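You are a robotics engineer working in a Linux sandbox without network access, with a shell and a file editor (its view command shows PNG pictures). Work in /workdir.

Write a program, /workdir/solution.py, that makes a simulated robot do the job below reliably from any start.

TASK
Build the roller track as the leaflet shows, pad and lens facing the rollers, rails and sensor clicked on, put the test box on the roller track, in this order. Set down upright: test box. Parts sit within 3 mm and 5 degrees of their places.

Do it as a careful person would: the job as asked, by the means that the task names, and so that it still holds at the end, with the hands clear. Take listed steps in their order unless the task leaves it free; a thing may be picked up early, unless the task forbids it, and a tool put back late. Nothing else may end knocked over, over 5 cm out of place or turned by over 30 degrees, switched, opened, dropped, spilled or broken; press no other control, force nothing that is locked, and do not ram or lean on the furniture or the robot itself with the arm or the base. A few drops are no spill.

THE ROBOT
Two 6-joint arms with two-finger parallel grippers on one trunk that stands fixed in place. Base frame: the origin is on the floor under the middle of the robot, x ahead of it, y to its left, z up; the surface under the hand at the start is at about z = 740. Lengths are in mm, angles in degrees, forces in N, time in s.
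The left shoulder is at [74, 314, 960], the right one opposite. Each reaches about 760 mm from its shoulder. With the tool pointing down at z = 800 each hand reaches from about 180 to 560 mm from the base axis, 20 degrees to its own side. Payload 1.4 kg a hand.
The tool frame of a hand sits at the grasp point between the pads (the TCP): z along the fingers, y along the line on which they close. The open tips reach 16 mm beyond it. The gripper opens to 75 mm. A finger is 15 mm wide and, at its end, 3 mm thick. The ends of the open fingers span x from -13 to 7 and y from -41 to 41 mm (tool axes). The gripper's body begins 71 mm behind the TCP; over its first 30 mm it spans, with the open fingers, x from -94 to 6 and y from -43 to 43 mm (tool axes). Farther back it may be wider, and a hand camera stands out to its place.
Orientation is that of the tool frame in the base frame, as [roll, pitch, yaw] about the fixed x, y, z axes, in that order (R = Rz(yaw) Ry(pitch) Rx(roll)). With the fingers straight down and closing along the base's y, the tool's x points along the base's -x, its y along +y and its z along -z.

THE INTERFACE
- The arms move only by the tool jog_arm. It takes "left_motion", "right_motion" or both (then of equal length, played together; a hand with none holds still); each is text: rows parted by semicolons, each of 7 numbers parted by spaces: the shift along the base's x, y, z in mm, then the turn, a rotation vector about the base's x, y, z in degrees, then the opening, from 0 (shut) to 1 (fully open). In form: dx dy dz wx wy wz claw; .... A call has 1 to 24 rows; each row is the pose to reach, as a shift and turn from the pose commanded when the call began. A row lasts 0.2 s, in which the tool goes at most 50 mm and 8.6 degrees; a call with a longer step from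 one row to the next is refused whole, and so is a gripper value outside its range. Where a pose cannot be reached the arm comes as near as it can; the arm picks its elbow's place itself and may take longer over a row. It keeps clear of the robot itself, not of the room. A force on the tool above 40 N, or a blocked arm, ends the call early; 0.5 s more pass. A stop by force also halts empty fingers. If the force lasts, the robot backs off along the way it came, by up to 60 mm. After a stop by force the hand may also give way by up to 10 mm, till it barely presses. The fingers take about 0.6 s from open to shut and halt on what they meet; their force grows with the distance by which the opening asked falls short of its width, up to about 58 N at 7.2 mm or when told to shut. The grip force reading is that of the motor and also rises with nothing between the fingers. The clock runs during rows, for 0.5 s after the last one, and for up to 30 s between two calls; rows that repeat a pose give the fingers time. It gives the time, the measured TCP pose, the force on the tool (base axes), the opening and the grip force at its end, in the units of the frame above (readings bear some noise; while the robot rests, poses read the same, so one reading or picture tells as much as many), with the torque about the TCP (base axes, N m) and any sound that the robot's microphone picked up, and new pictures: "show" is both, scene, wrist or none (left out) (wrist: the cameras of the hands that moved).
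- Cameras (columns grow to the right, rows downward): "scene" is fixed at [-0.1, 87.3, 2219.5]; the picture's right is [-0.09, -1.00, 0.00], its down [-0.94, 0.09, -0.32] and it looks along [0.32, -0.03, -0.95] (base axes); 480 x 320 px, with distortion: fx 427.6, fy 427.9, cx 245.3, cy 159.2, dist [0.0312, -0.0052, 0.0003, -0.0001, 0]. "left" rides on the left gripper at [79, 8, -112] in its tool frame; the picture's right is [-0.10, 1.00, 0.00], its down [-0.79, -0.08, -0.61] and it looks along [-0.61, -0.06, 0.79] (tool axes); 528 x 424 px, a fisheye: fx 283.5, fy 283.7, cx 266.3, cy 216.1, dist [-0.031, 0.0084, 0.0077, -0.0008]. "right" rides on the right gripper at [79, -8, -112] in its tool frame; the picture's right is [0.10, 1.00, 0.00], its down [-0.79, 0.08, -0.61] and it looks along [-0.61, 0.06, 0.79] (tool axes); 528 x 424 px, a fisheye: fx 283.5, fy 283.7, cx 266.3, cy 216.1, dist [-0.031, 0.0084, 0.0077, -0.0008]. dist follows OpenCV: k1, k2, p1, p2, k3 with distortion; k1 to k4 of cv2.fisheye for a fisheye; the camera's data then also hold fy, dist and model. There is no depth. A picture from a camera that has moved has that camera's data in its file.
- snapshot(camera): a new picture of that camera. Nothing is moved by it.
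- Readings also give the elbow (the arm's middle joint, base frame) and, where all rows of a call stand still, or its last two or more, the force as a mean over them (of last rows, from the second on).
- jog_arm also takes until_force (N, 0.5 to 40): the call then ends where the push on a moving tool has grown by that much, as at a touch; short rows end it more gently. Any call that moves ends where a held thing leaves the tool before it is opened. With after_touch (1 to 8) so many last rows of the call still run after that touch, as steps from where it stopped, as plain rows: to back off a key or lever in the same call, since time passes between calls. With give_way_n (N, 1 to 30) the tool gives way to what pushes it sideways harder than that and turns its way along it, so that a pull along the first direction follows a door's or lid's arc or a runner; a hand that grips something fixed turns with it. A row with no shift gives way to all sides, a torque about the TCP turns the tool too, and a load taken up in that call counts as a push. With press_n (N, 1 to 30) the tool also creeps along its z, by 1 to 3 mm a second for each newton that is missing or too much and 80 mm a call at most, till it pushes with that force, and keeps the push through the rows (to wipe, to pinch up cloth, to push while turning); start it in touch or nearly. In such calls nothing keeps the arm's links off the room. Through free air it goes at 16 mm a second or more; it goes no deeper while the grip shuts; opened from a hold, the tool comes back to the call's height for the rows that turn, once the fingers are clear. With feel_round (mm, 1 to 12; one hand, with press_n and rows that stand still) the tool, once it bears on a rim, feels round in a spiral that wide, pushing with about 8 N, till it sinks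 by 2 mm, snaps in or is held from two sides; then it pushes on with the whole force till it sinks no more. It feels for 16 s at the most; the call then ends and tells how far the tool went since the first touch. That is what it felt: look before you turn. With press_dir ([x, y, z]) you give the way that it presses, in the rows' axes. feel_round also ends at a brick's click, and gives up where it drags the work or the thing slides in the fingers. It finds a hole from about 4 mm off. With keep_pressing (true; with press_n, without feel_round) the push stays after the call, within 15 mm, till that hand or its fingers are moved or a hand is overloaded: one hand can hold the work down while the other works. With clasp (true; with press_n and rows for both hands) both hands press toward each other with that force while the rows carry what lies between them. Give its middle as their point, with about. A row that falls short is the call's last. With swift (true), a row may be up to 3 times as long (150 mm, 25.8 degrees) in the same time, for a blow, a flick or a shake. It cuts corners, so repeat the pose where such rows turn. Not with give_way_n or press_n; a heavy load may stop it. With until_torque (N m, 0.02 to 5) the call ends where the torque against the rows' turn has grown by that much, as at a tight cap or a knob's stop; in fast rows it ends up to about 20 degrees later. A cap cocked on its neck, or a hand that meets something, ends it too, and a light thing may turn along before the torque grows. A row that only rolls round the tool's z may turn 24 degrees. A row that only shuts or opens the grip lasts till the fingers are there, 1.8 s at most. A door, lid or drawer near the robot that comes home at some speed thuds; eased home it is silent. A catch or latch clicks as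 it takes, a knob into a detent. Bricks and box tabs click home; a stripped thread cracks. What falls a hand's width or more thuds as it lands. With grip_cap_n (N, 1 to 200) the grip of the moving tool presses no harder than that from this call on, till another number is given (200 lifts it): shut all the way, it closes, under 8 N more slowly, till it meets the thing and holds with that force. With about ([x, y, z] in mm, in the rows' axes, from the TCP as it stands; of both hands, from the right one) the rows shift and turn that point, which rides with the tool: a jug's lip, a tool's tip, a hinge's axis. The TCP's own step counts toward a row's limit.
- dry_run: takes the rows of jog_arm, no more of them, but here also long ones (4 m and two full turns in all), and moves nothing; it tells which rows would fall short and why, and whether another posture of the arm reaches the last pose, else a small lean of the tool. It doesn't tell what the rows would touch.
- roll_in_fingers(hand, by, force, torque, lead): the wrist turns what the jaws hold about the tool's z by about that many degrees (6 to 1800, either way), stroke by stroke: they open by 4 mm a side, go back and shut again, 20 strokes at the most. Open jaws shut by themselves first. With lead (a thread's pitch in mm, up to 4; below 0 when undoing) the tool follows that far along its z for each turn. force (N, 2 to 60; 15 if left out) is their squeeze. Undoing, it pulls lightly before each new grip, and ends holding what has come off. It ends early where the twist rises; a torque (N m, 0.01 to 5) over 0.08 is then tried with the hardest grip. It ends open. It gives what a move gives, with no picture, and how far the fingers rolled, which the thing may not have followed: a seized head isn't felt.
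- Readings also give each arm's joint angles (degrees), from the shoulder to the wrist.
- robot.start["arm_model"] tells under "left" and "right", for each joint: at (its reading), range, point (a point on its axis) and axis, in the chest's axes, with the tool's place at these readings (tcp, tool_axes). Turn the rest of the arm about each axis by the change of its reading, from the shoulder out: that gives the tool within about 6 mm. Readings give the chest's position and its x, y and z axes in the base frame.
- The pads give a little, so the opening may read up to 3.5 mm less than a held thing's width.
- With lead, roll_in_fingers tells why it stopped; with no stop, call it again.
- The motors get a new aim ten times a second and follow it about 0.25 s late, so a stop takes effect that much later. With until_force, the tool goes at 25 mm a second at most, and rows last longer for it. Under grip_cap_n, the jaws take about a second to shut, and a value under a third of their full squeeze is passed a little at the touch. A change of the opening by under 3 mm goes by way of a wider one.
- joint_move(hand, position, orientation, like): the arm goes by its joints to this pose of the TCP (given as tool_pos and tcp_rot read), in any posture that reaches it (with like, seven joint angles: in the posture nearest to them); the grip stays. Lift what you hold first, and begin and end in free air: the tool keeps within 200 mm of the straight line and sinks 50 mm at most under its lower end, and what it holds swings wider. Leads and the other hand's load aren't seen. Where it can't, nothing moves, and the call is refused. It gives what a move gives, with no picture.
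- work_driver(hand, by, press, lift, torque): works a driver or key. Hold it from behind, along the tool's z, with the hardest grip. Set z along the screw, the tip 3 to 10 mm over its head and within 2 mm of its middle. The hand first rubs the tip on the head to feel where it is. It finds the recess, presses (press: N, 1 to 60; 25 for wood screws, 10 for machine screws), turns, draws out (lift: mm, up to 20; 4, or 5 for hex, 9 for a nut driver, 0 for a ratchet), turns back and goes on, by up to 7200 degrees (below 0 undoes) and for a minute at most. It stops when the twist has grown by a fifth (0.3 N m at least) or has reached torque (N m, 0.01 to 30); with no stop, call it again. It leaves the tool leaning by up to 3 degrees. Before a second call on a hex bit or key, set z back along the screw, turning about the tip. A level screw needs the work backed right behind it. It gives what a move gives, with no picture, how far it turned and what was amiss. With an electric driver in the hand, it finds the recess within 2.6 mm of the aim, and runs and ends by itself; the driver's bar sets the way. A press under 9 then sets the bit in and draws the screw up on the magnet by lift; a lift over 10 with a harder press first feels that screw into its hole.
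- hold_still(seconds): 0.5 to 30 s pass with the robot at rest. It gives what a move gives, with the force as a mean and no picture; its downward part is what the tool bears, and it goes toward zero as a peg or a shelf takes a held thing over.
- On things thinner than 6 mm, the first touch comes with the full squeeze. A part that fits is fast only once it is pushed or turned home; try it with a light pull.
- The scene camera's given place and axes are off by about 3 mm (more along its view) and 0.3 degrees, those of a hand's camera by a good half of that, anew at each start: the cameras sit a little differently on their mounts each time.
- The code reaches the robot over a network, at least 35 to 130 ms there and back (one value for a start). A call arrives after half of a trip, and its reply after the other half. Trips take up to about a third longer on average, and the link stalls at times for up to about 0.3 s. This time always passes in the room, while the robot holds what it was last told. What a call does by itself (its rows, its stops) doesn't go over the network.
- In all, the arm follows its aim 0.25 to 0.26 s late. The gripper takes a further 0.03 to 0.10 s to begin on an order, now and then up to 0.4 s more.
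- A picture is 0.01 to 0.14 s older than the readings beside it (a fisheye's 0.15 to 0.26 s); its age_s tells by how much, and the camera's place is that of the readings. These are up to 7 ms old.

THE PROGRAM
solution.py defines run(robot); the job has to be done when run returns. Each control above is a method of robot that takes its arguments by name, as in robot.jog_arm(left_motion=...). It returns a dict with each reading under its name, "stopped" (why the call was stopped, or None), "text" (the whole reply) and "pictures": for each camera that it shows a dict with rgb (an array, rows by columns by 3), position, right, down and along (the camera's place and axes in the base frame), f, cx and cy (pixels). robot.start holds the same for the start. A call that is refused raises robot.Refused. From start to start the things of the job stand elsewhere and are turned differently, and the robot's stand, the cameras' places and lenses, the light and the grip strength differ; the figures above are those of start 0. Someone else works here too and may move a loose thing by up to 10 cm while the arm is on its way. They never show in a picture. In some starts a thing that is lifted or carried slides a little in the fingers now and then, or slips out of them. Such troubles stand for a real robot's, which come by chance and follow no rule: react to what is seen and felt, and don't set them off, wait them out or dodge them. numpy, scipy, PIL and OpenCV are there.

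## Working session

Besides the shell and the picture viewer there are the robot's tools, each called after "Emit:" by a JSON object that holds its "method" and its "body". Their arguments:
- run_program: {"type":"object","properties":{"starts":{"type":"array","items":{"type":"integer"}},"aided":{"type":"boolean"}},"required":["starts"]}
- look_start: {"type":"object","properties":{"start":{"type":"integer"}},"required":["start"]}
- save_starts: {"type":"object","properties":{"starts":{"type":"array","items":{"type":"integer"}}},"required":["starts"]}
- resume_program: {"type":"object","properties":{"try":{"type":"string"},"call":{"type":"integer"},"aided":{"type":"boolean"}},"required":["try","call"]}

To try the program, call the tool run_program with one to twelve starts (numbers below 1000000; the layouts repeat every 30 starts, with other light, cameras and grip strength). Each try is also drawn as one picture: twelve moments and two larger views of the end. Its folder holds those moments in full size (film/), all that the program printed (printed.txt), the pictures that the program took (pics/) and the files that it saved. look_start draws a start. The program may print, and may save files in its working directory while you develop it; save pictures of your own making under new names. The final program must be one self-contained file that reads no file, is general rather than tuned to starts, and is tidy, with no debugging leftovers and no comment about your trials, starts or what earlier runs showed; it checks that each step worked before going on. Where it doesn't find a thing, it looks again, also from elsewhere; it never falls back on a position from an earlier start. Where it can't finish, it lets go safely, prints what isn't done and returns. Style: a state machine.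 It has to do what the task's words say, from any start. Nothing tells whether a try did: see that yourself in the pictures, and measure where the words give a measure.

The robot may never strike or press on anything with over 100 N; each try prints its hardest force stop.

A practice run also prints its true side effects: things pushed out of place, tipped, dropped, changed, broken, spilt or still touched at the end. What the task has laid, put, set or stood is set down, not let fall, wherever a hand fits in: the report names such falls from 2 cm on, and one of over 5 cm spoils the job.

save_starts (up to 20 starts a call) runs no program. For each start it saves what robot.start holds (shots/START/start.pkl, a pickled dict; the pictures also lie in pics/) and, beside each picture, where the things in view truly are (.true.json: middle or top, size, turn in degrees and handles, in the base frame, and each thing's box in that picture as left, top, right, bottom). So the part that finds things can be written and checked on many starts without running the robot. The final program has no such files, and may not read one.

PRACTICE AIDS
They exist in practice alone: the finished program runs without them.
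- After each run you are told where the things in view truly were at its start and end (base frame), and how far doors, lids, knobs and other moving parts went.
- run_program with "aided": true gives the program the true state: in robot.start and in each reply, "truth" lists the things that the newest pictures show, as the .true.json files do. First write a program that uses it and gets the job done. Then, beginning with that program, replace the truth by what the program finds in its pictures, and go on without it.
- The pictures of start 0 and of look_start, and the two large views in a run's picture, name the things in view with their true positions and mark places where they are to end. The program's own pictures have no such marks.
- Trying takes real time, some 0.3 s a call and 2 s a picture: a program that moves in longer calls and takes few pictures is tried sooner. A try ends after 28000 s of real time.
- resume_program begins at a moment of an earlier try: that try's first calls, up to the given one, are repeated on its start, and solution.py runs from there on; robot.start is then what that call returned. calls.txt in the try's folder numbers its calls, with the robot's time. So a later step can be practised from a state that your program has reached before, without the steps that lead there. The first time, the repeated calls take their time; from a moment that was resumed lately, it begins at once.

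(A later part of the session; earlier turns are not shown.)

```bash
cd /workdir/dev; cat src/p5_planner*
```

```text
# ---------------------------------------------------------------------------------------------
# The map and the planner
# ---------------------------------------------------------------------------------------------

TABLE_SOLIDS = [((400, 0, TABLE - 200), (900, 1200, 200), 0)]
ROBOT_SOLIDS = [((-50, 0, 645), (200, 450, 200), 0), ((-20, 0, 1000), (130, 150, 300), 0)]
LEAFLET_SOLIDS = [((0, 160, -40), (212, 162, 41), 0)]
LOOK_HEIGHT = 75.0


class Thing:
    """A part at pose T. seat is its pose in the frame once it is built in."""

    def __init__(self, kind, T, seat=None):
        self.kind, self.T, self.seat = kind, T, seat
        self.facing_known, self.misses = not kind.mark, 0


class Obstacles:
    """Rounded boxes, each with the distance that one would like to keep from it."""

    def __init__(self, members):
        solids = [(T @ pose(middle), half, radius, wish) for T, group, wish in members for middle, half, radius in group]
        back, self.half, self.radius, self.wish = (np.array(column) for column in zip(*solids))
        self.back = inv(back)

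    def distances(self, points, radii, only=slice(None)):
        """For points (... x n x 3) with radii: the least distance from each solid."""
        back = self.back[only]
        local = (points @ back[:, :3, :3].reshape(-1, 3).T).reshape(points.shape[:-1] + (-1, 3)) + back[:, :3, 3]
        out = np.abs(local) - self.half[only]
        gap = np.sqrt((np.maximum(out, 0) ** 2).sum(-1)) + np.minimum(out.max(-1), 0)
        return (gap - np.reshape(radii, (-1, 1))).min(-2) - self.radius[only]

    def cost(self, points, radii):
        """For each set of balls: infinite if they touch, else rising as they come closer than wished."""
        flock = points.reshape(-1, 3)
        middle = (flock.min(0) + flock.max(0)) / 2
        near = self.distances(middle[None], norm(flock - middle).max() + 60) < 0
        gaps = self.distances(points, radii, near)
        lack = np.maximum(1 - gaps / self.wish[near], 0)
        return np.where(gaps.min(-1) < 0.8, np.inf, 40 * (lack ** 2).sum(-1))


def part_balls(kind):
    """Balls that roughly fill a part."""
    radius = min(kind.half.min(), 14)
    middles = grid(*(np.linspace(radius - h, h - radius, int((h - radius) / 10 + 0.99) + 1) for h in kind.half))
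    return np.c_[middles, np.full(len(middles), radius + 2)]


def robot_balls(hand, tools, balls):
    """The balls that ride on the tool and those of the arm, for a stack of tool poses."""
    middles, radii = arm_balls(hand, posture_of(hand, tools))
    return np.concatenate([carry(tools, balls[:, :3]), middles], 1), np.r_[balls[:, 3], radii]


class Site:
    """Where everything stands, how each arm errs, and the tool poses at which a hand has had trouble."""

    def __init__(self):
        self.frame = self.cradle = self.leaflet = None
        self.sightings = {hand: Sightings(hand) for hand in SIDE}
        self.things, self.shunned = [], {hand: [] for hand in SIDE}

    def obstacles(self, without=None, wary=0):
        members = [(np.eye(4), TABLE_SOLIDS, 3), (np.eye(4), ROBOT_SOLIDS, 40), (self.leaflet, LEAFLET_SOLIDS, 35),
                   (self.frame, FRAME_SOLIDS, 6), (self.cradle, CRADLE_SOLIDS, 5)]
        members += [(thing.T, thing.kind.solids, 5 if thing.kind.round or thing.seat is not None else 18)
                    for thing in self.things if thing is not without]
        return Obstacles([(T, solids, wish + wary) for T, solids, wish in members if T is not None])

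    def missing(self):
        return [kind for kind, count in STOCK.items() for _ in range(count - sum(t.kind is kind for t in self.things))]

    def slots(self, holder):
        height = AXLE_HEIGHT if holder is self.frame else CRADLE_AXLE_HEIGHT
        return [holder @ pose((x, 0, height)) for x in SLOT_X]

    def taken(self, T):
        return any(norm(thing.T[:3, 3] - T[:3, 3]) < 12 for thing in self.things)

    def rests_in(self, holder, thing):
        return thing.kind.round and holder is not None and any(norm(thing.T[:3, 3] - T[:3, 3]) < 8 for T in self.slots(holder))

    def model(self, holder, without=None):
        """The shape of the frame or the cradle with what is in it, and the things that it includes."""
        inside = [thing for thing in self.things if thing is not without
                  and (self.rests_in(holder, thing) or holder is self.frame and thing.seat is not None)]
        members = [(thing.kind.shape, carry(inv(holder), thing.T[:3, 3])) for thing in inside]
        return Shape.union([(FRAME if holder is self.frame else CRADLE, np.zeros(3))] + members), inside

    def over_frame(self, thing):
        x, y, _ = carry(inv(self.frame), thing.T[:3, 3])
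        return -170 < x < 200 and -90 < y < 115

    def on_table(self, thing):
        return not thing.kind.round and thing.T[2, 3] < TABLE + thing.kind.half[2] + 15

    def built_up_to(self, kind):
        """A copy of the map as it will be when the turn of a kind of part comes."""
        site, steps = copy.copy(self), leaflet_steps()
        earlier = dict(steps[:[step[0] for step in steps].index(kind)])
        site.things = ([thing for thing in self.things if thing.kind not in earlier]
                       + [Thing(sort, self.frame @ seat, seat) for sort, seats in earlier.items() for seat in seats])
        return site

    def in_the_way(self, thing):
        """Whether a loose part reaches in between the frame's plates."""
        x, y, _ = carry(inv(self.frame) @ thing.T, thing.kind.skin).T
        return thing.seat is None and not self.rests_in(self.frame, thing) and ((x > -145) & (x < 174) & (np.abs(y) < 66)).any()

    def filled(self, seat):
        return any(thing.seat is not None and np.allclose(thing.seat, seat) for thing in self.things)

    def open_step(self):
        """The first step that is not done: its kind of part and its empty seats."""
        for kind, seats in leaflet_steps():
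            empty = [seat for seat in seats if not self.filled(seat)]
            if empty:
                return kind, empty
        return None, []

    def spots(self, thing):
        """Poses at which a part can be put by, each with a cost for the lack of room there."""
        if thing.kind.round:
            return [(T, 0) for holder in (self.frame, self.cradle) for T in self.slots(holder) if not self.taken(T)]
        balls, obstacles = part_balls(thing.kind), self.obstacles(without=thing)
        spots = []
        for yaw in range(0, 360 // len(thing.kind.turns), 30):
            T = np.array([flat(x, y, yaw, TABLE + thing.kind.half[2]) for x, y in grid(range(240, 560, 50), span(450, 50))])
            room = obstacles.distances(carry(T, balls[:, :3]), balls[:, 3], slice(1, None)).min(1)
            x, y, _ = carry(inv(self.frame), T[:, :3, 3]).T
            good = (room > 22) & ((np.abs(x) > 190) | (np.abs(y) > 90))
            spots += [(spot, max(0, 60 - r) / 5) for spot, r in zip(T[good], room[good])]
        return spots


def in_sight(grasp, point):
    """Whether the hand camera sees this point of the held part, or its twin, clear of the fingers."""
    x, _, z = carry(inv(grasp), [point, np.multiply(point, (-1, -1, 1))]).T
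    return bool(((x > 22) & (x < 79 + 0.02 * (z + 112)) & (z > -70)).any())


def grasps_of(kind):
    """Tool poses in the part's axes, with the width between the fingers and a cost for each."""
    tools, widths, costs = [], [], []
    itself = Obstacles([(np.eye(4), kind.solids, 1)])
    for axis, point, width, cost in kind.grips:
        closing, body = np.eye(3)[axis], gripper_balls(width + 2 * kind.gap)
        body = body[body[:, 2] < -45]
        for y in (closing, -closing):
            for lean in span(75, 3.75 if kind is SENSOR else 7.5):
                z = rot(lean * closing) @ (0, 0, -1)
                G = pose(point, np.c_[np.cross(y, z), y, z])
                crowding = 0.5 * max(0, 14 - itself.distances(carry(G, body[:, :3]), body[:, 3]).min()) ** 2
                if crowding < 50:
                    tools.append(G)
                    widths.append(width)
                    costs.append(cost + crowding + (0 if kind.eye is None or in_sight(G, kind.eye) else 12))
    return np.array(tools), np.array(widths), np.array(costs)


GRASPS = {kind: grasps_of(kind) for kind in STOCK}


def slants_of(kind):
    """A loose part tips and turns into fingers that close askew: the (tilt, twist, cost) that it allows."""
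    tilts, twists = [0] if kind.round else span(22, 11), span(28, 14) if kind is SENSOR else [0]
    return [(tilt, twist, np.hypot(tilt, 0.7 * twist) ** 1.5 / 3.7) for tilt in tilts for twist in twists]


def cants_of(kind):
    """A rail can be started on its pins a little canted, and pressed home afterwards."""
    return [(0, 0, 0)] + [(tilt, 0, 40 + tilt ** 2) for tilt in span(16, 4) if tilt and kind is RAIL]


def backed(T, distance):
    """A tool pose drawn back the way that open fingers leave a part: upward, square to their closing line."""
    y = T[..., :3, 1]
    way = (0, 0, 1) - y * y[..., 2:]
    return pose(T[..., :3, 3] + distance * way / np.maximum(norm(way), 1e-6)[..., None], T[..., :3, :3])


def strain(hand, tools):
    """The cost of working near the ends of the joints, at these tool poses and above them."""
    u = posture_of(hand, tools)
    room = np.minimum(joint_room(hand, u), joint_room(hand, u + [0, 0, 0.7 * LOOK_HEIGHT, 0, 0, 0]) + 4)
    return np.where(room < -2.5, np.inf, np.maximum(25 - room, 0) ** 2 / 40 + 12 * np.maximum(4 - room, 0))


class Stance:
    """All the ways in which one hand can hold a part at one pose, with their costs.

    Reach is reckoned for all at once; the room for the gripper and the arm's error only when a grasp is asked about.
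    """

    def __init__(self, site, hand, thing, T, obstacles, slants=((0, 0, 0),), grasps=None):
        self.hand, self.kind, self.T, self.obstacles, self.sightings = hand, thing.kind, T, obstacles, site.sightings[hand]
        self.grasps = grasps or GRASPS[thing.kind]
        rolls = [turn(y=angle) for angle in (span(40, 8) if thing.kind.round else [0])]
        square = (T @ np.array([a @ b for a in thing.kind.turns for b in rolls])[:, None] @ self.grasps[0]).reshape(-1, 4, 4)
        hinge, up = np.cross(square[:, :3, 1], (0, 0, 1)), np.tile((0, 0, 1), (len(square), 1))
        tools = np.concatenate([displaced(square, np.c_[abs(tilt) / 6 * up, tilt * hinge + twist * up]) for tilt, twist, _ in slants])
        lean = np.degrees(np.arccos(np.clip(-tools[:, 2, 2], -1, 1)))
        cost = strain(hand, tools) + (lean / 13) ** 2 + np.repeat([slant[2] for slant in slants], len(square))
        cost[np.abs(tools[:, 2, 1]) > 0.7] = np.inf
        self.tools, self.cost = tools.reshape(-1, len(self.grasps[0]), 4, 4), cost.reshape(-1, len(self.grasps[0]))
        for failed in site.shunned[hand]:
            turned = 3 - (self.tools[..., :3, :3] * failed[:3, :3]).sum((-1, -2))
            self.cost += 40 * np.exp(-(norm(self.tools[..., :3, 3] - failed[:3, 3]) / 30) ** 2 - turned / 0.06)
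        self.checked = np.zeros(self.cost.shape, bool)

    def tool(self, g):
        return self.tools[self.cost[:, g].argmin(), g]

    def firm(self, g):
        """Whether the cheapest way with grasp g was checked for room; if not, it is now."""
        t = self.cost[:, g].argmin()
        if self.checked[t, g]:
            return True
        balls = gripper_balls(min(self.grasps[1][g] + 2 * self.kind.gap, FULL_OPENING))
        way = np.array([backed(self.tools[t, g], distance) for distance in (0, 15, 40)])
        self.cost[t, g] += self.obstacles.cost(*robot_balls(self.hand, way, balls)).max()
        if self.cost[t, g] < np.inf:
            planned, read = strain(self.hand, np.array([way[0], displaced(way[0], -self.sightings.error(way[0]))]))
            self.cost[t, g] += max(0, min(read, 150) - planned)
        self.checked[t, g] = True
        return False


class Move:
    """One pick and place. It ends in a seat, or at a place from which the next move goes on."""

    def __init__(self, thing, start, end, seat):
        self.thing, self.hand, self.start, self.end, self.seat = thing, start.hand, start, end, seat
        self.grasp = self.width = self.opening = self.pick = self.place = self.rest = None

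    def totals(self):
        return self.start.cost.min(0) + self.end.cost.min(0) + self.end.grasps[2]

    def bound(self):
        return self.totals().min()

    def settle(self, limit):
        """Chooses the grasp and gives its cost, or infinity if that is not below the limit.

        grasp is the tool in the axes of the held part, pick the tool in those of the part as it lies now.
        place is the pose of the part while it is still held at the end, rest its pose once it is let go.
        """
        while True:
            totals = self.totals()
            g = totals.argmin()
            if totals[g] >= limit:
                return np.inf
            if self.start.firm(g) and self.end.firm(g):
                break
        self.grasp, self.width = self.end.grasps[0][g], self.end.grasps[1][g]
        self.opening = min(self.width + 2 * self.thing.kind.gap, FULL_OPENING)
        self.pick, place = inv(self.thing.T) @ self.start.tool(g), self.end.tool(g) @ inv(self.grasp)
        self.rest, feet = pose(self.end.T[:3, 3], rot((0, 0, yaw_of(place)))), self.thing.kind.feet
        self.place = pose((carry(self.rest, feet) - carry(place, feet)).mean(0)) @ place
        return totals[g]


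def cheapest(chains, limit=1000.0):
    """Of chains (extra cost, moves) the first move of the cheapest, and the chain's cost."""
    best = None
    bounds = [extra + sum(move.bound() for move in moves) for extra, moves in chains]
    for i in np.argsort(bounds):
        if bounds[i] >= limit:
            break
        total, moves = chains[i]
        for k, move in enumerate(moves):
            total += move.settle(limit - total - sum(later.bound() for later in moves[k + 1:]))
            if total >= limit:
                break
        else:
            best, limit = moves[0], total
    return best, limit


REGRASP_COST = 30.0


def plan_move(site, things, seat, aside=False):
    """The next move that brings one of the things to the seat; with aside, only to a free spot."""
    direct, stances = [], {}
    for thing in things:
        obstacles = site.obstacles(without=thing)
        starts = [Stance(site, hand, thing, thing.T, obstacles, slants_of(thing.kind)) for hand in SIDE]
        ends = [Stance(site, hand, thing, site.frame @ seat, obstacles, cants_of(thing.kind)) for hand in SIDE]
        stances[thing] = starts, ends
        direct += [(8.0 * thing.misses, [Move(thing, start, end, seat)]) for start, end in zip(starts, ends)]
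    best, limit = cheapest([] if aside else direct)
    if limit < REGRASP_COST:
        return best, limit
    thing = min(things, key=lambda t: min(start.cost.min() for start in stances[t][0]) + 8.0 * t.misses)
    starts, ends = stances[thing]
    chains = []
    for T, crowding in site.spots(thing):
        there = [Stance(site, hand, thing, T, starts[0].obstacles) for hand in SIDE]
        crowding += REGRASP_COST + (norm(T[:3, 3] - thing.T[:3, 3]) + norm(T[:2, 3] - site.frame[:2, 3])) / 200
        chains += [(crowding, [Move(thing, starts[i], there[i], None), Move(thing, there[j], ends[j], seat)])
                   for i in (0, 1) for j in (0, 1)]
    detour, cost = cheapest(chains, limit)
    return (detour, cost) if detour else (best, limit)


def picking_cost(site, thing):
    obstacles = site.obstacles(without=thing)
    starts = [Stance(site, hand, thing, thing.T, obstacles, slants_of(thing.kind)) for hand in SIDE]
    return cheapest([(0, [Move(thing, start, start, None)]) for start in starts])[1] / 2


def gets_hemmed_in(site, thing):
    """Whether a part beside the frame is much harder to pick up once the track is built that far."""
    if not site.on_table(thing) or norm(thing.T[:2, 3] - site.frame[:2, 3]) > 260:
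        return False
    later = picking_cost(site.built_up_to(thing.kind), thing)
    log('   hemmed', thing.kind.name, round(later), later > 30 and round(picking_cost(site, thing)))
    return later > 30 and later > picking_cost(site, thing) + 15


def plan_ending(site, move, held, seat=None):
    """The move as it can end with the part as it is now held: in the seat, else at a free spot. Or None."""
    thing, grasps = move.thing, (inv(held)[None], np.array([move.width]), np.zeros(1))
    obstacles = site.obstacles(without=thing)

    def ending(T, seat, *slants):
        end = Stance(site, move.hand, thing, T, obstacles, *slants, grasps=grasps)
        return [Move(thing, end, end, seat)]

    seated = seat is not None and cheapest([(0, ending(site.frame @ seat, seat, cants_of(thing.kind)))], 400)[0]
    return seated or cheapest([(crowding + norm(T[:3, 3] - move.rest[:3, 3]) / 50, ending(T, None))
                               for T, crowding in site.spots(thing)])[0]


def parking(hand, eye):
    """A pose beside the robot in which the arm hides the least of the table from a camera at eye."""
    side, table = SIDE[hand], grid(range(200, 700, 40), span(560, 40), [TABLE + 30])
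    tools = tool_of(hand, grid(side * np.arange(75, 136, 15), [280], [206], [0], [0], [0]))
    middles, radii = robot_balls(hand, tools, gripper_balls(FULL_OPENING)[-12:])
    rays = (table - eye) / norm(table - eye)[:, None]
    hidden = (norm(np.cross((middles - eye)[:, :, None], rays)) < radii[:, None] + 15).any(1).sum(1)
    return tools[np.argmin(hidden + 2 * np.arange(len(tools)))]


def viewpoint(site, point, distance, hands=tuple(SIDE), unlike=()):
    """The hand and the tool pose from which a hand camera has a steep, free view of a point."""
    options, obstacles = [], site.obstacles(wary=30)
    for hand, stretch in product(hands, (1, 1.3, 1.7)):
        toward = point - shoulder(hand)
        R = tool_of(hand, grid([np.degrees(np.arctan2(toward[1], toward[0]))], [0], [0], range(-30, 76, 15), [0], span(100, 20)))
        rays = R[:, :3, :3] @ GAZE
        tools = pose(point - stretch * distance * rays - R[:, :3, :3] @ MOUNT[hand][:3, 3], R[:, :3, :3])
        u = posture_of(hand, tools)
        costs = (60 * (1 + rays[:, 2]) + np.maximum(20 - joint_room(hand, u), 0) ** 2 / 10 + np.abs(u[:, 5]) / 50
                 + sum(30 * np.exp(-(norm(rays - ray) / 0.3) ** 2) for ray in unlike) + 60 * (stretch - 1)
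                 + obstacles.cost(*robot_balls(hand, tools, gripper_balls(FULL_OPENING))))
        options += [(cost, hand, T) for cost, T, room in zip(costs, tools, joint_room(hand, u)) if room > 3 and cost < np.inf]
    if not options:
        raise Trouble('there is no place to look from')
    return min(options, key=lambda option: option[0])[1:]


def route(hand, start, end, balls, obstacles):
    """A path between two tool poses, as a function of the fraction: arched as much as it takes to stay clear."""
    u0, u1 = posture_of(hand, start), posture_of(hand, end)

    def postures(s, arch):
        return u0 + s[:, None] * (u1 - u0) + np.sin(np.pi * s[:, None]).clip(0) ** 0.8 * [0, *arch, 0, 0, 0]

    def rating(arch):
        u = postures(np.linspace(0, 1, 25), arch)
        room = obstacles.distances(*robot_balls(hand, tool_of(hand, u), balls))
        wished = np.minimum(np.maximum(obstacles.wish + 10, 22), np.minimum(room[0], room[-1]) - 2)
        return min((room - wished).min(), joint_room(hand, u[1:-1]).min() - 1, 0)

    ratings = {}
    for arch in sorted(map(tuple, grid([0, -50, 40, -110], [0, 25, 55, 100, 160])), key=norm):
        ratings[arch] = rating(arch)
        if ratings[arch] == 0:
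            break
    arch = max(ratings, key=ratings.get)
    return lambda s: tool_of(hand, postures(s, arch))
```

```bash
cd /workdir/dev; cat src/p6_survey* src/p7_worker*
```

```text
# ---------------------------------------------------------------------------------------------
# Finding things anywhere on the table. A pattern is a list of layers (heights, weighted points):
# the points are laid over a map of the picture, as it would fall on planes at those heights.
# ---------------------------------------------------------------------------------------------

WORK_AREA = ((480, 0), (390, 660))
HUES = {'blue': (116, 40, 0.25), 'yellow': (-80, 14, 0.42), 'orange': (-33, 19, 0.4), 'brown': (-52, 19, 0.14),
        'green': (-140, 40, 0.2)}     # hue, its spread and the least saturation, all against the table's grey


def ramp(value, middle, width):
    return np.clip(0.5 + (value - middle) / width, 0, 1)


def colours(view):
    """For each colour that matters, how surely each pixel has it."""
    if view.colours:
        return view.colours
    uv = view.pixels(grid(range(200, 700, 10), span(500, 10), [TABLE]))
    table = sample(view.smooth, uv[view.sees(uv)][None])[0]
    grey = np.median(table[table.sum(1) >= np.percentile(table.sum(1), 35)], 0)
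    level = np.log((view.smooth + 4) / (grey + 4))
    red, blue = level[..., 0] - level[..., 1], level[..., 2] - level[..., 1]
    hue, saturation = np.degrees(np.arctan2(blue, red)), np.hypot(red, blue)
    maps = {name: ramp(-np.abs(hue - middle), -spread, 8) * ramp(saturation, least, least / 2)
            for name, (middle, spread, least) in HUES.items()}
    maps['dark'] = ramp(-level.max(2), 0.8, 0.3)
    maps['grey'] = ramp(-saturation, -0.25, 0.1)
    weakest, square = view.smooth.min(2), np.ones((21, 21))
    maps['ink'] = ramp(1 - weakest / np.maximum(cv2.morphologyEx(weakest, cv2.MORPH_CLOSE, square), 1), 0.22, 0.25)
    maps['bright'] = ramp(weakest / np.maximum(cv2.morphologyEx(weakest, cv2.MORPH_OPEN, square[:7, :7]), 1), 1.15, 0.3)
    view.colours.update(maps)
    return maps


def weighted(points, total):
    return np.c_[points, np.full(len(points), total / len(points))]


def patch(x0, x1, y0, y1, step=1.5):
    return grid(np.arange(x0 + step / 2, x1, step), np.arange(y0 + step / 2, y1, step))


def block_pattern(half, rim=9):
    """A block shows its colour all over its footprint, at every height, and not around it."""
    x, y, z = half
    around = patch(-x - rim, x + rim, -y - rim, y + rim)
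    around = around[(np.abs(around) > (x + 1, y + 1)).any(1)]
    return [((2, 2 * z - 1), np.vstack([weighted(patch(-x, x, -y, y), 1), weighted(around, -0.6)]))]


def bars(x0, x1, ys, total, width=10):
    return weighted(np.vstack([patch(x0, x1, y - width / 2, y + width / 2) for y in ys]), total)


def leaflet_pattern():
    """The title and the eight drawings are inked, the rows between them are blank."""
    drawings = [a + offset for a in (-155, -52, 52, 155) for offset in span(28, 4)]
    gaps, row = [a + offset for a in (-103, 0, 103) for offset in span(4, 2)], span(200, 4)
    rows = [(272, row[row < 8], 0.2), (272, row[row > 30], -0.2), (290, row, -0.1), (218, row, -0.15),
            (180, drawings, 0.4), (138, row, -0.2), (102, row[row > -45], -0.15), (50, drawings, 0.4), (75, gaps, -0.1)]
    slant = np.radians(LEAFLET_SLANT)
    return [([b * np.sin(slant)], weighted(grid(a, [b * np.cos(slant)]), total)) for b, a, total in rows]


LEAFLET_SLANT = 55.0
FRAME_PATTERN = [([PLATE_TOP], np.vstack([bars(-156, 187, (-67, 67), 1), bars(-156, 187, (-48, 48), -0.5),
                                          bars(-186, -162, (-67, 67), -0.15), bars(193, 217, (-67, 67), -0.15)])),
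                 ([17], weighted(np.vstack([patch(x - 7, x + 7, -50, 50) for x in (-143, 135)]), 0.3))]
CRADLE_PATTERN = [([8, 28], np.vstack([bars(-145, 145, (-69, 69), 1, 14), bars(-145, 145, (-95, 95), -0.6),
                                       bars(-170, -150, (-69, 69), -0.2), bars(150, 170, (-69, 69), -0.2)]))]


def pattern_scores(view, image, pattern, yaws, area, cell):
    """The pattern's score at every yaw and every cell of an area (middle, reach), and the cells."""
    border = int(max(norm(points[:, :2]).max() for _, points in pattern) / cell) + 1
    xs, ys = (middle + span(reach + border * cell, cell) for middle, reach in zip(*area))
    cells = grid(xs, ys, [TABLE]).reshape(len(xs), len(ys), 3)
    size = fft.next_fast_len(len(xs), True), fft.next_fast_len(len(ys), True)
    spectra = np.zeros((len(yaws), size[0], size[1] // 2 + 1), np.complex64)
    for heights, points in pattern:
        planes = [view.pixels(cells + (0, 0, height)) for height in heights]
        layer = fft.rfft2(np.mean([sample(image, uv) * view.sees(uv) for uv in planes], 0, np.float32), size)
        for spectrum, yaw in zip(spectra, yaws):
            index = np.rint(-points[:, :2] @ rot((0, 0, yaw))[:2, :2].T / cell).astype(int)
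            kernel = np.bincount(np.ravel_multi_index(index.T, size, 'wrap'), points[:, 2], size[0] * size[1])
            spectrum += layer * fft.rfft2(kernel.reshape(size).astype(np.float32))
    inner = np.s_[border:len(xs) - border, border:len(ys) - border]
    return fft.irfft2(spectra, size)[(..., *inner)], cells[inner]


def match_pattern(view, image, pattern, yaws, area, count=1):
    """The best few places of a pattern as (score, pose on the table)."""
    scores, cells = pattern_scores(view, image, pattern, yaws, area, 5.0)
    found = []
    for _ in range(count):
        k, i, j = np.unravel_index(scores.argmax(), scores.shape)
        scores[:, norm(cells - cells[i, j]) < 15] = -1
        close = yaws[k] + (yaws[1] - yaws[0]) * span(1, 0.25)
        fine, places = pattern_scores(view, image, pattern, close, (cells[i, j, :2], (12, 12)), 2.0)
        k, i, j = np.unravel_index(fine.argmax(), fine.shape)
        found.append((float(fine.max()), flat(*places[i, j, :2], close[k])))
    return sorted(found, key=lambda result: -result[0])


def levelled(T, like):
    """T with the height and the tilt of another pose."""
    return displaced(like, difference(like, T) * [1, 1, 0, 0, 0, 1])


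def fit_on_table(view, shape, candidates):
    """Of some rough poses of a big shape, the one whose edges fit best, and that fit."""
    results = []
    for T in candidates:
        expected = inv(view.T) @ T
        fit = refine(view, shape, expected, expected, expected, (8, 8, 0.5, 0.1, 0.1, 3), sigmas=(2, 1.4, 1, 0.7, 0.7))
        results.append((levelled(view.T @ fit.M, T), fit))
    return max(results, key=lambda result: result[1].share)


def shown(view, M, points, others):
    """The pixels of points of a shape at pose M in camera axes, and which of them nothing else hides."""
    P = carry(M, points)
    free = view.sees(view.project(P))
    for other, M_other in others:
        free &= ~other.hides(inv(M_other)[:3, 3], carry(inv(M_other), P), 1.5)
    return view.project(P), free


def colour_share(view, kind, T, others=()):
    """How much of the picture's area that a part at pose T would fill has the part's colour."""
    M = inv(view.T) @ T
    uv, free = shown(view, M, kind.skin, others)
    rays = inv(M)[:3, 3] - kind.skin
    areas = np.maximum((rays * kind.normals).sum(1), 0) / norm(rays) ** 3 * free
    share = sample(colours(view)[kind.colour], uv[None])[0] @ areas / max(areas.sum(), 1e-12)
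    log('      colour', kind.colour, round(share, 2), free.sum())
    return share


def mark_rating(view, kind, T, others=()):
    """From -0.5 to 0.5: how well the mark that tells a part's front from its back agrees with a pose."""
    (colour, points), M = kind.mark, inv(view.T) @ T
    uv, free = shown(view, M, points, others)
    free &= ~Shape([centred(*kind.half)]).hides(inv(M)[:3, 3], points, -0.45)
    return (sample(colours(view)[colour], uv[None])[0] - 0.5) @ free / max(free.sum(), len(points) / 2)


def block_of(thing, margin=0):
    return thing.T, -thing.kind.half - margin, thing.kind.half + margin


def known_blocks(site, but=None):
    """The blocks that fill all that is on the map and has a colour."""
    blocks = [(site.leaflet, (-212, 0, 0), (212, 297, 0)), (site.cradle, (-148, -81, 0), (148, 81, 38))]
    blocks += [block_of(thing, 3) for thing in site.things if thing is not but and thing.kind is not ROLLER]
    return [block for block in blocks if block[0] is not None and block[0] is not but]


def find_frame(view):
    found = match_pattern(view, colours(view)['bright'], FRAME_PATTERN, range(0, 360, 4), ((480, 0), (250, 400)), 3)
    T, fit = fit_on_table(view, FRAME, [T @ flip for _, T in found for flip in (np.eye(4), flat(31, 0, 180, 0))])
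    return T if fit.good(0.4, 200) else None


def find_leaflet(view):
    (score, T), = match_pattern(view, colours(view)['ink'], leaflet_pattern(), range(-135, -44, 6), ((650, 0), (300, 500)))
    return T @ turn(x=LEAFLET_SLANT) if score > 0.25 else None


def find_cradle(view):
    (score, T), = match_pattern(view, colours(view)['brown'], CRADLE_PATTERN, range(-90, 90, 4), WORK_AREA)
    return T if score > 0.3 else None


def count_rollers(site, view):
    """Maps the rollers in the cradle; an empty slot shows wood."""
    for T in site.slots(site.cradle):
        uv = view.pixels(carry(T, grid([-3, 0, 3], span(45, 5), [2])))
        blue, brown = (sample(colours(view)[colour], uv[None]).mean() for colour in ('blue', 'brown'))
        kind = BRAKE if blue > 0.5 else ROLLER if brown < 0.4 else None
        if kind in site.missing() and view.sees(uv).mean() > 0.8:
            site.things.append(Thing(kind, T))


def find_block(view, kind, area=WORK_AREA):
    """The best place for an upright part by its colour, and the score of that place."""
    yaws = range(0, 180, int(min(600 / kind.half.max(), 30)))
    (score, T), = match_pattern(view, colours(view)[kind.colour] - 0.35, block_pattern(kind.half), yaws, area)
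    return raised(T, kind.half[2]), score


def take_stock(site, view):
    """Adds to the map what it lacks and the view shows."""
    if site.frame is None:
        site.frame = find_frame(view)
    if site.leaflet is None:
        site.leaflet = find_leaflet(view)
    if site.cradle is None or any(kind.round for kind in site.missing()):
        T = find_cradle(view.without(known_blocks(site, site.cradle)))
        if T is not None and view.sees(view.pixels(np.array(site.slots(T))[:, :3, 3])).all():
            site.things = [thing for thing in site.things if not site.rests_in(site.cradle, thing)]
            site.cradle = T
            count_rollers(site, view)
    for kind in site.missing():
        if not kind.round:
            T, score = find_block(view.without(known_blocks(site)), kind)
            log('found', kind.name, round(score, 2), T[:2, 3], round(yaw_of(T)))
            if score > 0.3:
                site.things.append(Thing(kind, T))


# ---------------------------------------------------------------------------------------------
# Moving about and seeing from the hand
# ---------------------------------------------------------------------------------------------

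CAMERA_TURNS = grid([0], [0], [-8, 0, 8], span(6, 0.6), span(6, 0.6), span(3, 1.5))
TABLE_SHIFTS = grid(span(20, 2.5), span(20, 2.5), span(8, 4), [0], [0], span(9, 3))
SEAT_SHIFTS = grid(span(10, 2), span(10, 2), span(14, 2), [0], [0], [0])
SLIDES = grid(span(14, 2), span(1.5, 1.5), span(12, 2), [0], span(14, 2), [0])


class Worker:
    """The two arms and the map. arm is the one at work; held is the pose in its tool of the part that it holds,
    gripped that pose as it was when the fingers shut or the part last slid."""

    def __init__(self, robot):
        self.robot, self.site = robot, Site()
        self.arms = {hand: Arm(robot, hand, self.site.sightings[hand]) for hand in SIDE}
        self.arm, self.move, self.held, self.gripped = self.arms['right'], None, None, None

    def load(self):
        return None if self.held is None else self.move.thing

    def travel(self, T, pace=1.0):
        arm, balls = self.arm, gripper_balls(round(self.arm.opening))
        if self.load():
            load = part_balls(self.load().kind)
            balls = np.vstack([balls, np.c_[carry(self.held, load[:, :3]), load[:, 3] + 8]])
        arm.follow(route(arm.hand, arm.aim, arm.aim_for(T), balls, self.site.obstacles(self.load())), pace)

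    def park(self, hand):
        self.arm = self.arms[hand]
        if not self.arm.parked:
            self.travel(parking(hand, np.array(self.robot.start['pictures']['scene']['position'])))
            self.arm.parked = True

    def take_turn(self, hand):
        self.park('left' if hand == 'right' else 'right')
        self.arm = self.arms[hand]

    def look_at(self, point, distance, hands=tuple(SIDE), unlike=()):
        hand, T = viewpoint(self.site, point, distance, hands, unlike)
        self.take_turn(hand)
        self.travel(T)
        return self.arm.look()

    def hiders(self, view, but=()):
        """The shapes that may hide something else in a view, with their poses in the camera's axes."""
        return [(thing.kind.shape, inv(self.arm.mount) @ self.held if thing is self.load() else inv(view.T) @ thing.T)
                for thing in self.site.things if thing not in but]

    def fix_on_frame(self, view, wide=True):
        """Finds the camera's true pose from the frame and what is built into it."""
        shape, inside = self.site.model(self.site.frame, self.load())
        expected = inv(view.T) @ self.site.frame
        others = self.hiders(view, inside + [t for t in self.site.things if t is not self.load() and self.site.rests_in(self.site.cradle, t)])
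        starts = [expected] + (search(view, shape, expected, np.eye(4), CAMERA_TURNS, others) if wide else [])
        fit = best_fit(view, shape, starts, expected, inv(self.arm.mount), (6, 6, 6, 2, 2, 2), others)
        if not fit.good(0.5, 80):
            if wide:
                raise Trouble('the frame is not seen')
            return self.fix_on_frame(view)
        self.arm.anchor(view, self.site.frame @ inv(fit.M))

    def fit_standing(self, view, shape, guesses, others):
        """The fit of a shape that stands on the table near one of the guesses."""
        fits = []
        for T in guesses:
            expected, about = inv(view.T) @ T, inv(view.T) @ pose(T[:3, 3])
            starts = [expected] + search(view, shape, expected, about, TABLE_SHIFTS, others, 1 + 2 // len(guesses))
            fits.append(best_fit(view, shape, starts, expected, about, (20, 20, 4, 1, 1, 10), others))
        return max(fits, key=lambda fit: fit.share)

    def find_cradle(self, view):
        site = self.site
        shape, inside = site.model(site.cradle, self.load())
        fit = self.fit_standing(view, shape, [site.cradle], self.hiders(view, inside))
        if not fit.good(0.55, 80):
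            raise Trouble('the cradle is not where it was')
        T = levelled(view.T @ fit.M, site.cradle)
        self.arm.anchor(view, T @ inv(fit.M))
        for roller in inside:
            roller.T = T @ inv(site.cradle) @ roller.T
        site.cradle = T

    def find_on_table(self, view, thing, wide):
        """Finds a loose part by its edges, and with wide also by its colour all around."""
        kind, others = thing.kind, self.hiders(view, [thing]) + [(FRAME, inv(view.T) @ self.site.frame)]
        guesses = [thing.T]
        if wide:
            T, score = find_block(view.without(known_blocks(self.site, thing)), kind, (thing.T[:2, 3], (120, 120)))
            log('   colour', round(score, 2), difference(thing.T, T)[:2], round(yaw_of(T) - yaw_of(thing.T)))
            guesses += [T @ turn(z=angle) for angle in ((0, 22.5, 45, 67.5) if kind is SENSOR else (0,))]
        fit = self.fit_standing(view, kind.shape, guesses, others)
        if kind.mark and wide:
            fit = self.tell_front(view, thing, levelled(view.T @ fit.M, thing.T), others)
        T = levelled(view.T @ fit.M, thing.T)
        if not (fit.good(0.55, 20) and colour_share(view, kind, view.T @ fit.M, others) > 0.45 and (wide or close(T, thing.T, 7, 4))):
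            if wide:
                raise Trouble(f'the {kind.name} is not where it was')
            return self.find_on_table(view, thing, True)
        self.arm.anchor(view, T @ inv(fit.M))
        thing.T = max((T @ flip for flip in kind.turns), key=lambda option: option[:3, 0] @ thing.T[:3, 0])

    def tell_front(self, view, thing, T, others):
        """Of the fits that differ by whole sides of the part, the one that agrees with its mark."""
        kind = thing.kind
        poses = [T @ turn(z=angle) for angle in range(0, 360, 90 if kind is SENSOR else 180)]
        fits = [self.fit_standing(view, kind.shape, [T], others) for T in poses]
        ratings = [fit.share + mark_rating(view, kind, view.T @ fit.M, others)
                   + 0.3 * (thing.facing_known and close(T, thing.T, 20, 20)) for T, fit in zip(poses, fits)]
        log('   facing', np.array2string(np.array(ratings), precision=2))
        thing.facing_known = np.diff(sorted(ratings))[-1] > 0.25
        return fits[np.argmax(ratings)]

    def find_in_holder(self, view, thing, holder):
        """Finds a part in or on the frame or the cradle; the camera's pose is known."""
        kind, (shape, inside) = thing.kind, self.site.model(holder, thing)
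        others = self.hiders(view, inside + [thing]) + [(shape, inv(view.T) @ holder)]
        expected = inv(view.T) @ thing.T
        starts = [expected] + search(view, kind.shape, expected, expected, SEAT_SHIFTS, others, 2)
        fit = best_fit(view, kind.shape, starts, expected, expected, (3, 4, 3, 2, 2, 2), others, trust=0.2)
        T = view.T @ fit.M
        if not (fit.good(0.35 if kind is ROLLER else 0.5, 15) and colour_share(view, kind, T, others) > 0.4
                or kind is ROLLER and fit.good(0.68, 60)):
            raise Trouble(f'the {kind.name} is not where it should be')
        slot = min(self.site.slots(holder), key=lambda slot: norm(slot[:3, 3] - T[:3, 3]))
        off = carry(inv(slot) @ T, kind.feet)
        sunk = kind.round and np.abs(off[:, ::2]).max() < 7
        thing.T = pose(carry(slot, (0, off[:, 1].mean(), 0)), thing.T[:3, :3]) if sunk else T

    def find(self, view, thing, wide=True):
        """Brings the pose of a part up to date."""
        site = self.site
        if site.rests_in(site.cradle, thing):
            self.find_cradle(view)
            self.find_in_holder(view, thing, site.cradle)
        elif site.over_frame(thing) and not site.on_table(thing):
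            self.fix_on_frame(view, wide)
            self.find_in_holder(view, thing, site.frame)
        else:
            if site.over_frame(thing):
                self.fix_on_frame(view, wide)
            self.find_on_table(view, thing, wide)

    def neighbours_moved(self, view):
        """Follows the other loose parts near the hand, which someone may have shifted: whether any was."""
        site, moved = self.site, False
        for thing in site.things:
            if thing is not self.move.thing and site.on_table(thing) and norm(thing.T[:2, 3] - view.T[:2, 3]) < 330:
                blocks = known_blocks(site, thing) + ([(self.arm.true() @ self.held, *block_of(self.load(), 5)[1:])] if self.load() else [])
                T, score = find_block(view.without(blocks), thing.kind, (thing.T[:2, 3], (120, 120)))
                if score > 0.45 and colour_share(view, thing.kind, thing.T) < 0.3 and norm(T[:2, 3] - thing.T[:2, 3]) > 25:
                    log('   MOVED', thing.kind.name, thing.T[:2, 3], T[:2, 3], round(score, 2))
                    thing.T, thing.facing_known, moved = T, not thing.kind.mark, True
        return moved

    def find_in_hand(self, view, wide):
        """Brings held up to date. Without wide, a part that is too hidden is taken to sit as before."""
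        kind, about = self.move.thing.kind, inv(self.arm.mount)
        expected = about @ self.gripped
        others = [(self.site.model(self.site.frame, self.move.thing)[0], inv(view.T) @ self.site.frame)]
        firm = best_fit(view, kind.shape, [about @ self.held], expected, about, (1.3, 1, 1.3, 0.5, 0.8, 0.5), others)
        starts = [firm.M] + search(view, kind.shape, expected, about, SLIDES, others, 2 if wide else 1)
        slid = best_fit(view, kind.shape, starts, expected, about, (5, 1.5, 5, 0.5, 5, 0.5), others)
        fit = slid if slid.share > firm.share + 0.08 + 8 / (firm.count + 1) and slid.count > 0.7 * firm.count else firm
        if fit.good(0.45, 15) and (kind is ROLLER or colour_share(view, kind, view.T @ fit.M, others) > 0.4):
            self.held = self.arm.mount @ fit.M
            self.gripped = self.held if fit is slid else self.gripped
        elif wide:
            raise Trouble(f'the {kind.name} is not seen in the hand')

    def gripping(self):
        return self.move.width - 5.5 < self.arm.opening < self.move.width + 3

    def check_grip(self):
        if not self.gripping():
            raise Trouble(f'the grip is {self.arm.opening:.1f} mm wide, not {self.move.width:.0f}')
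```

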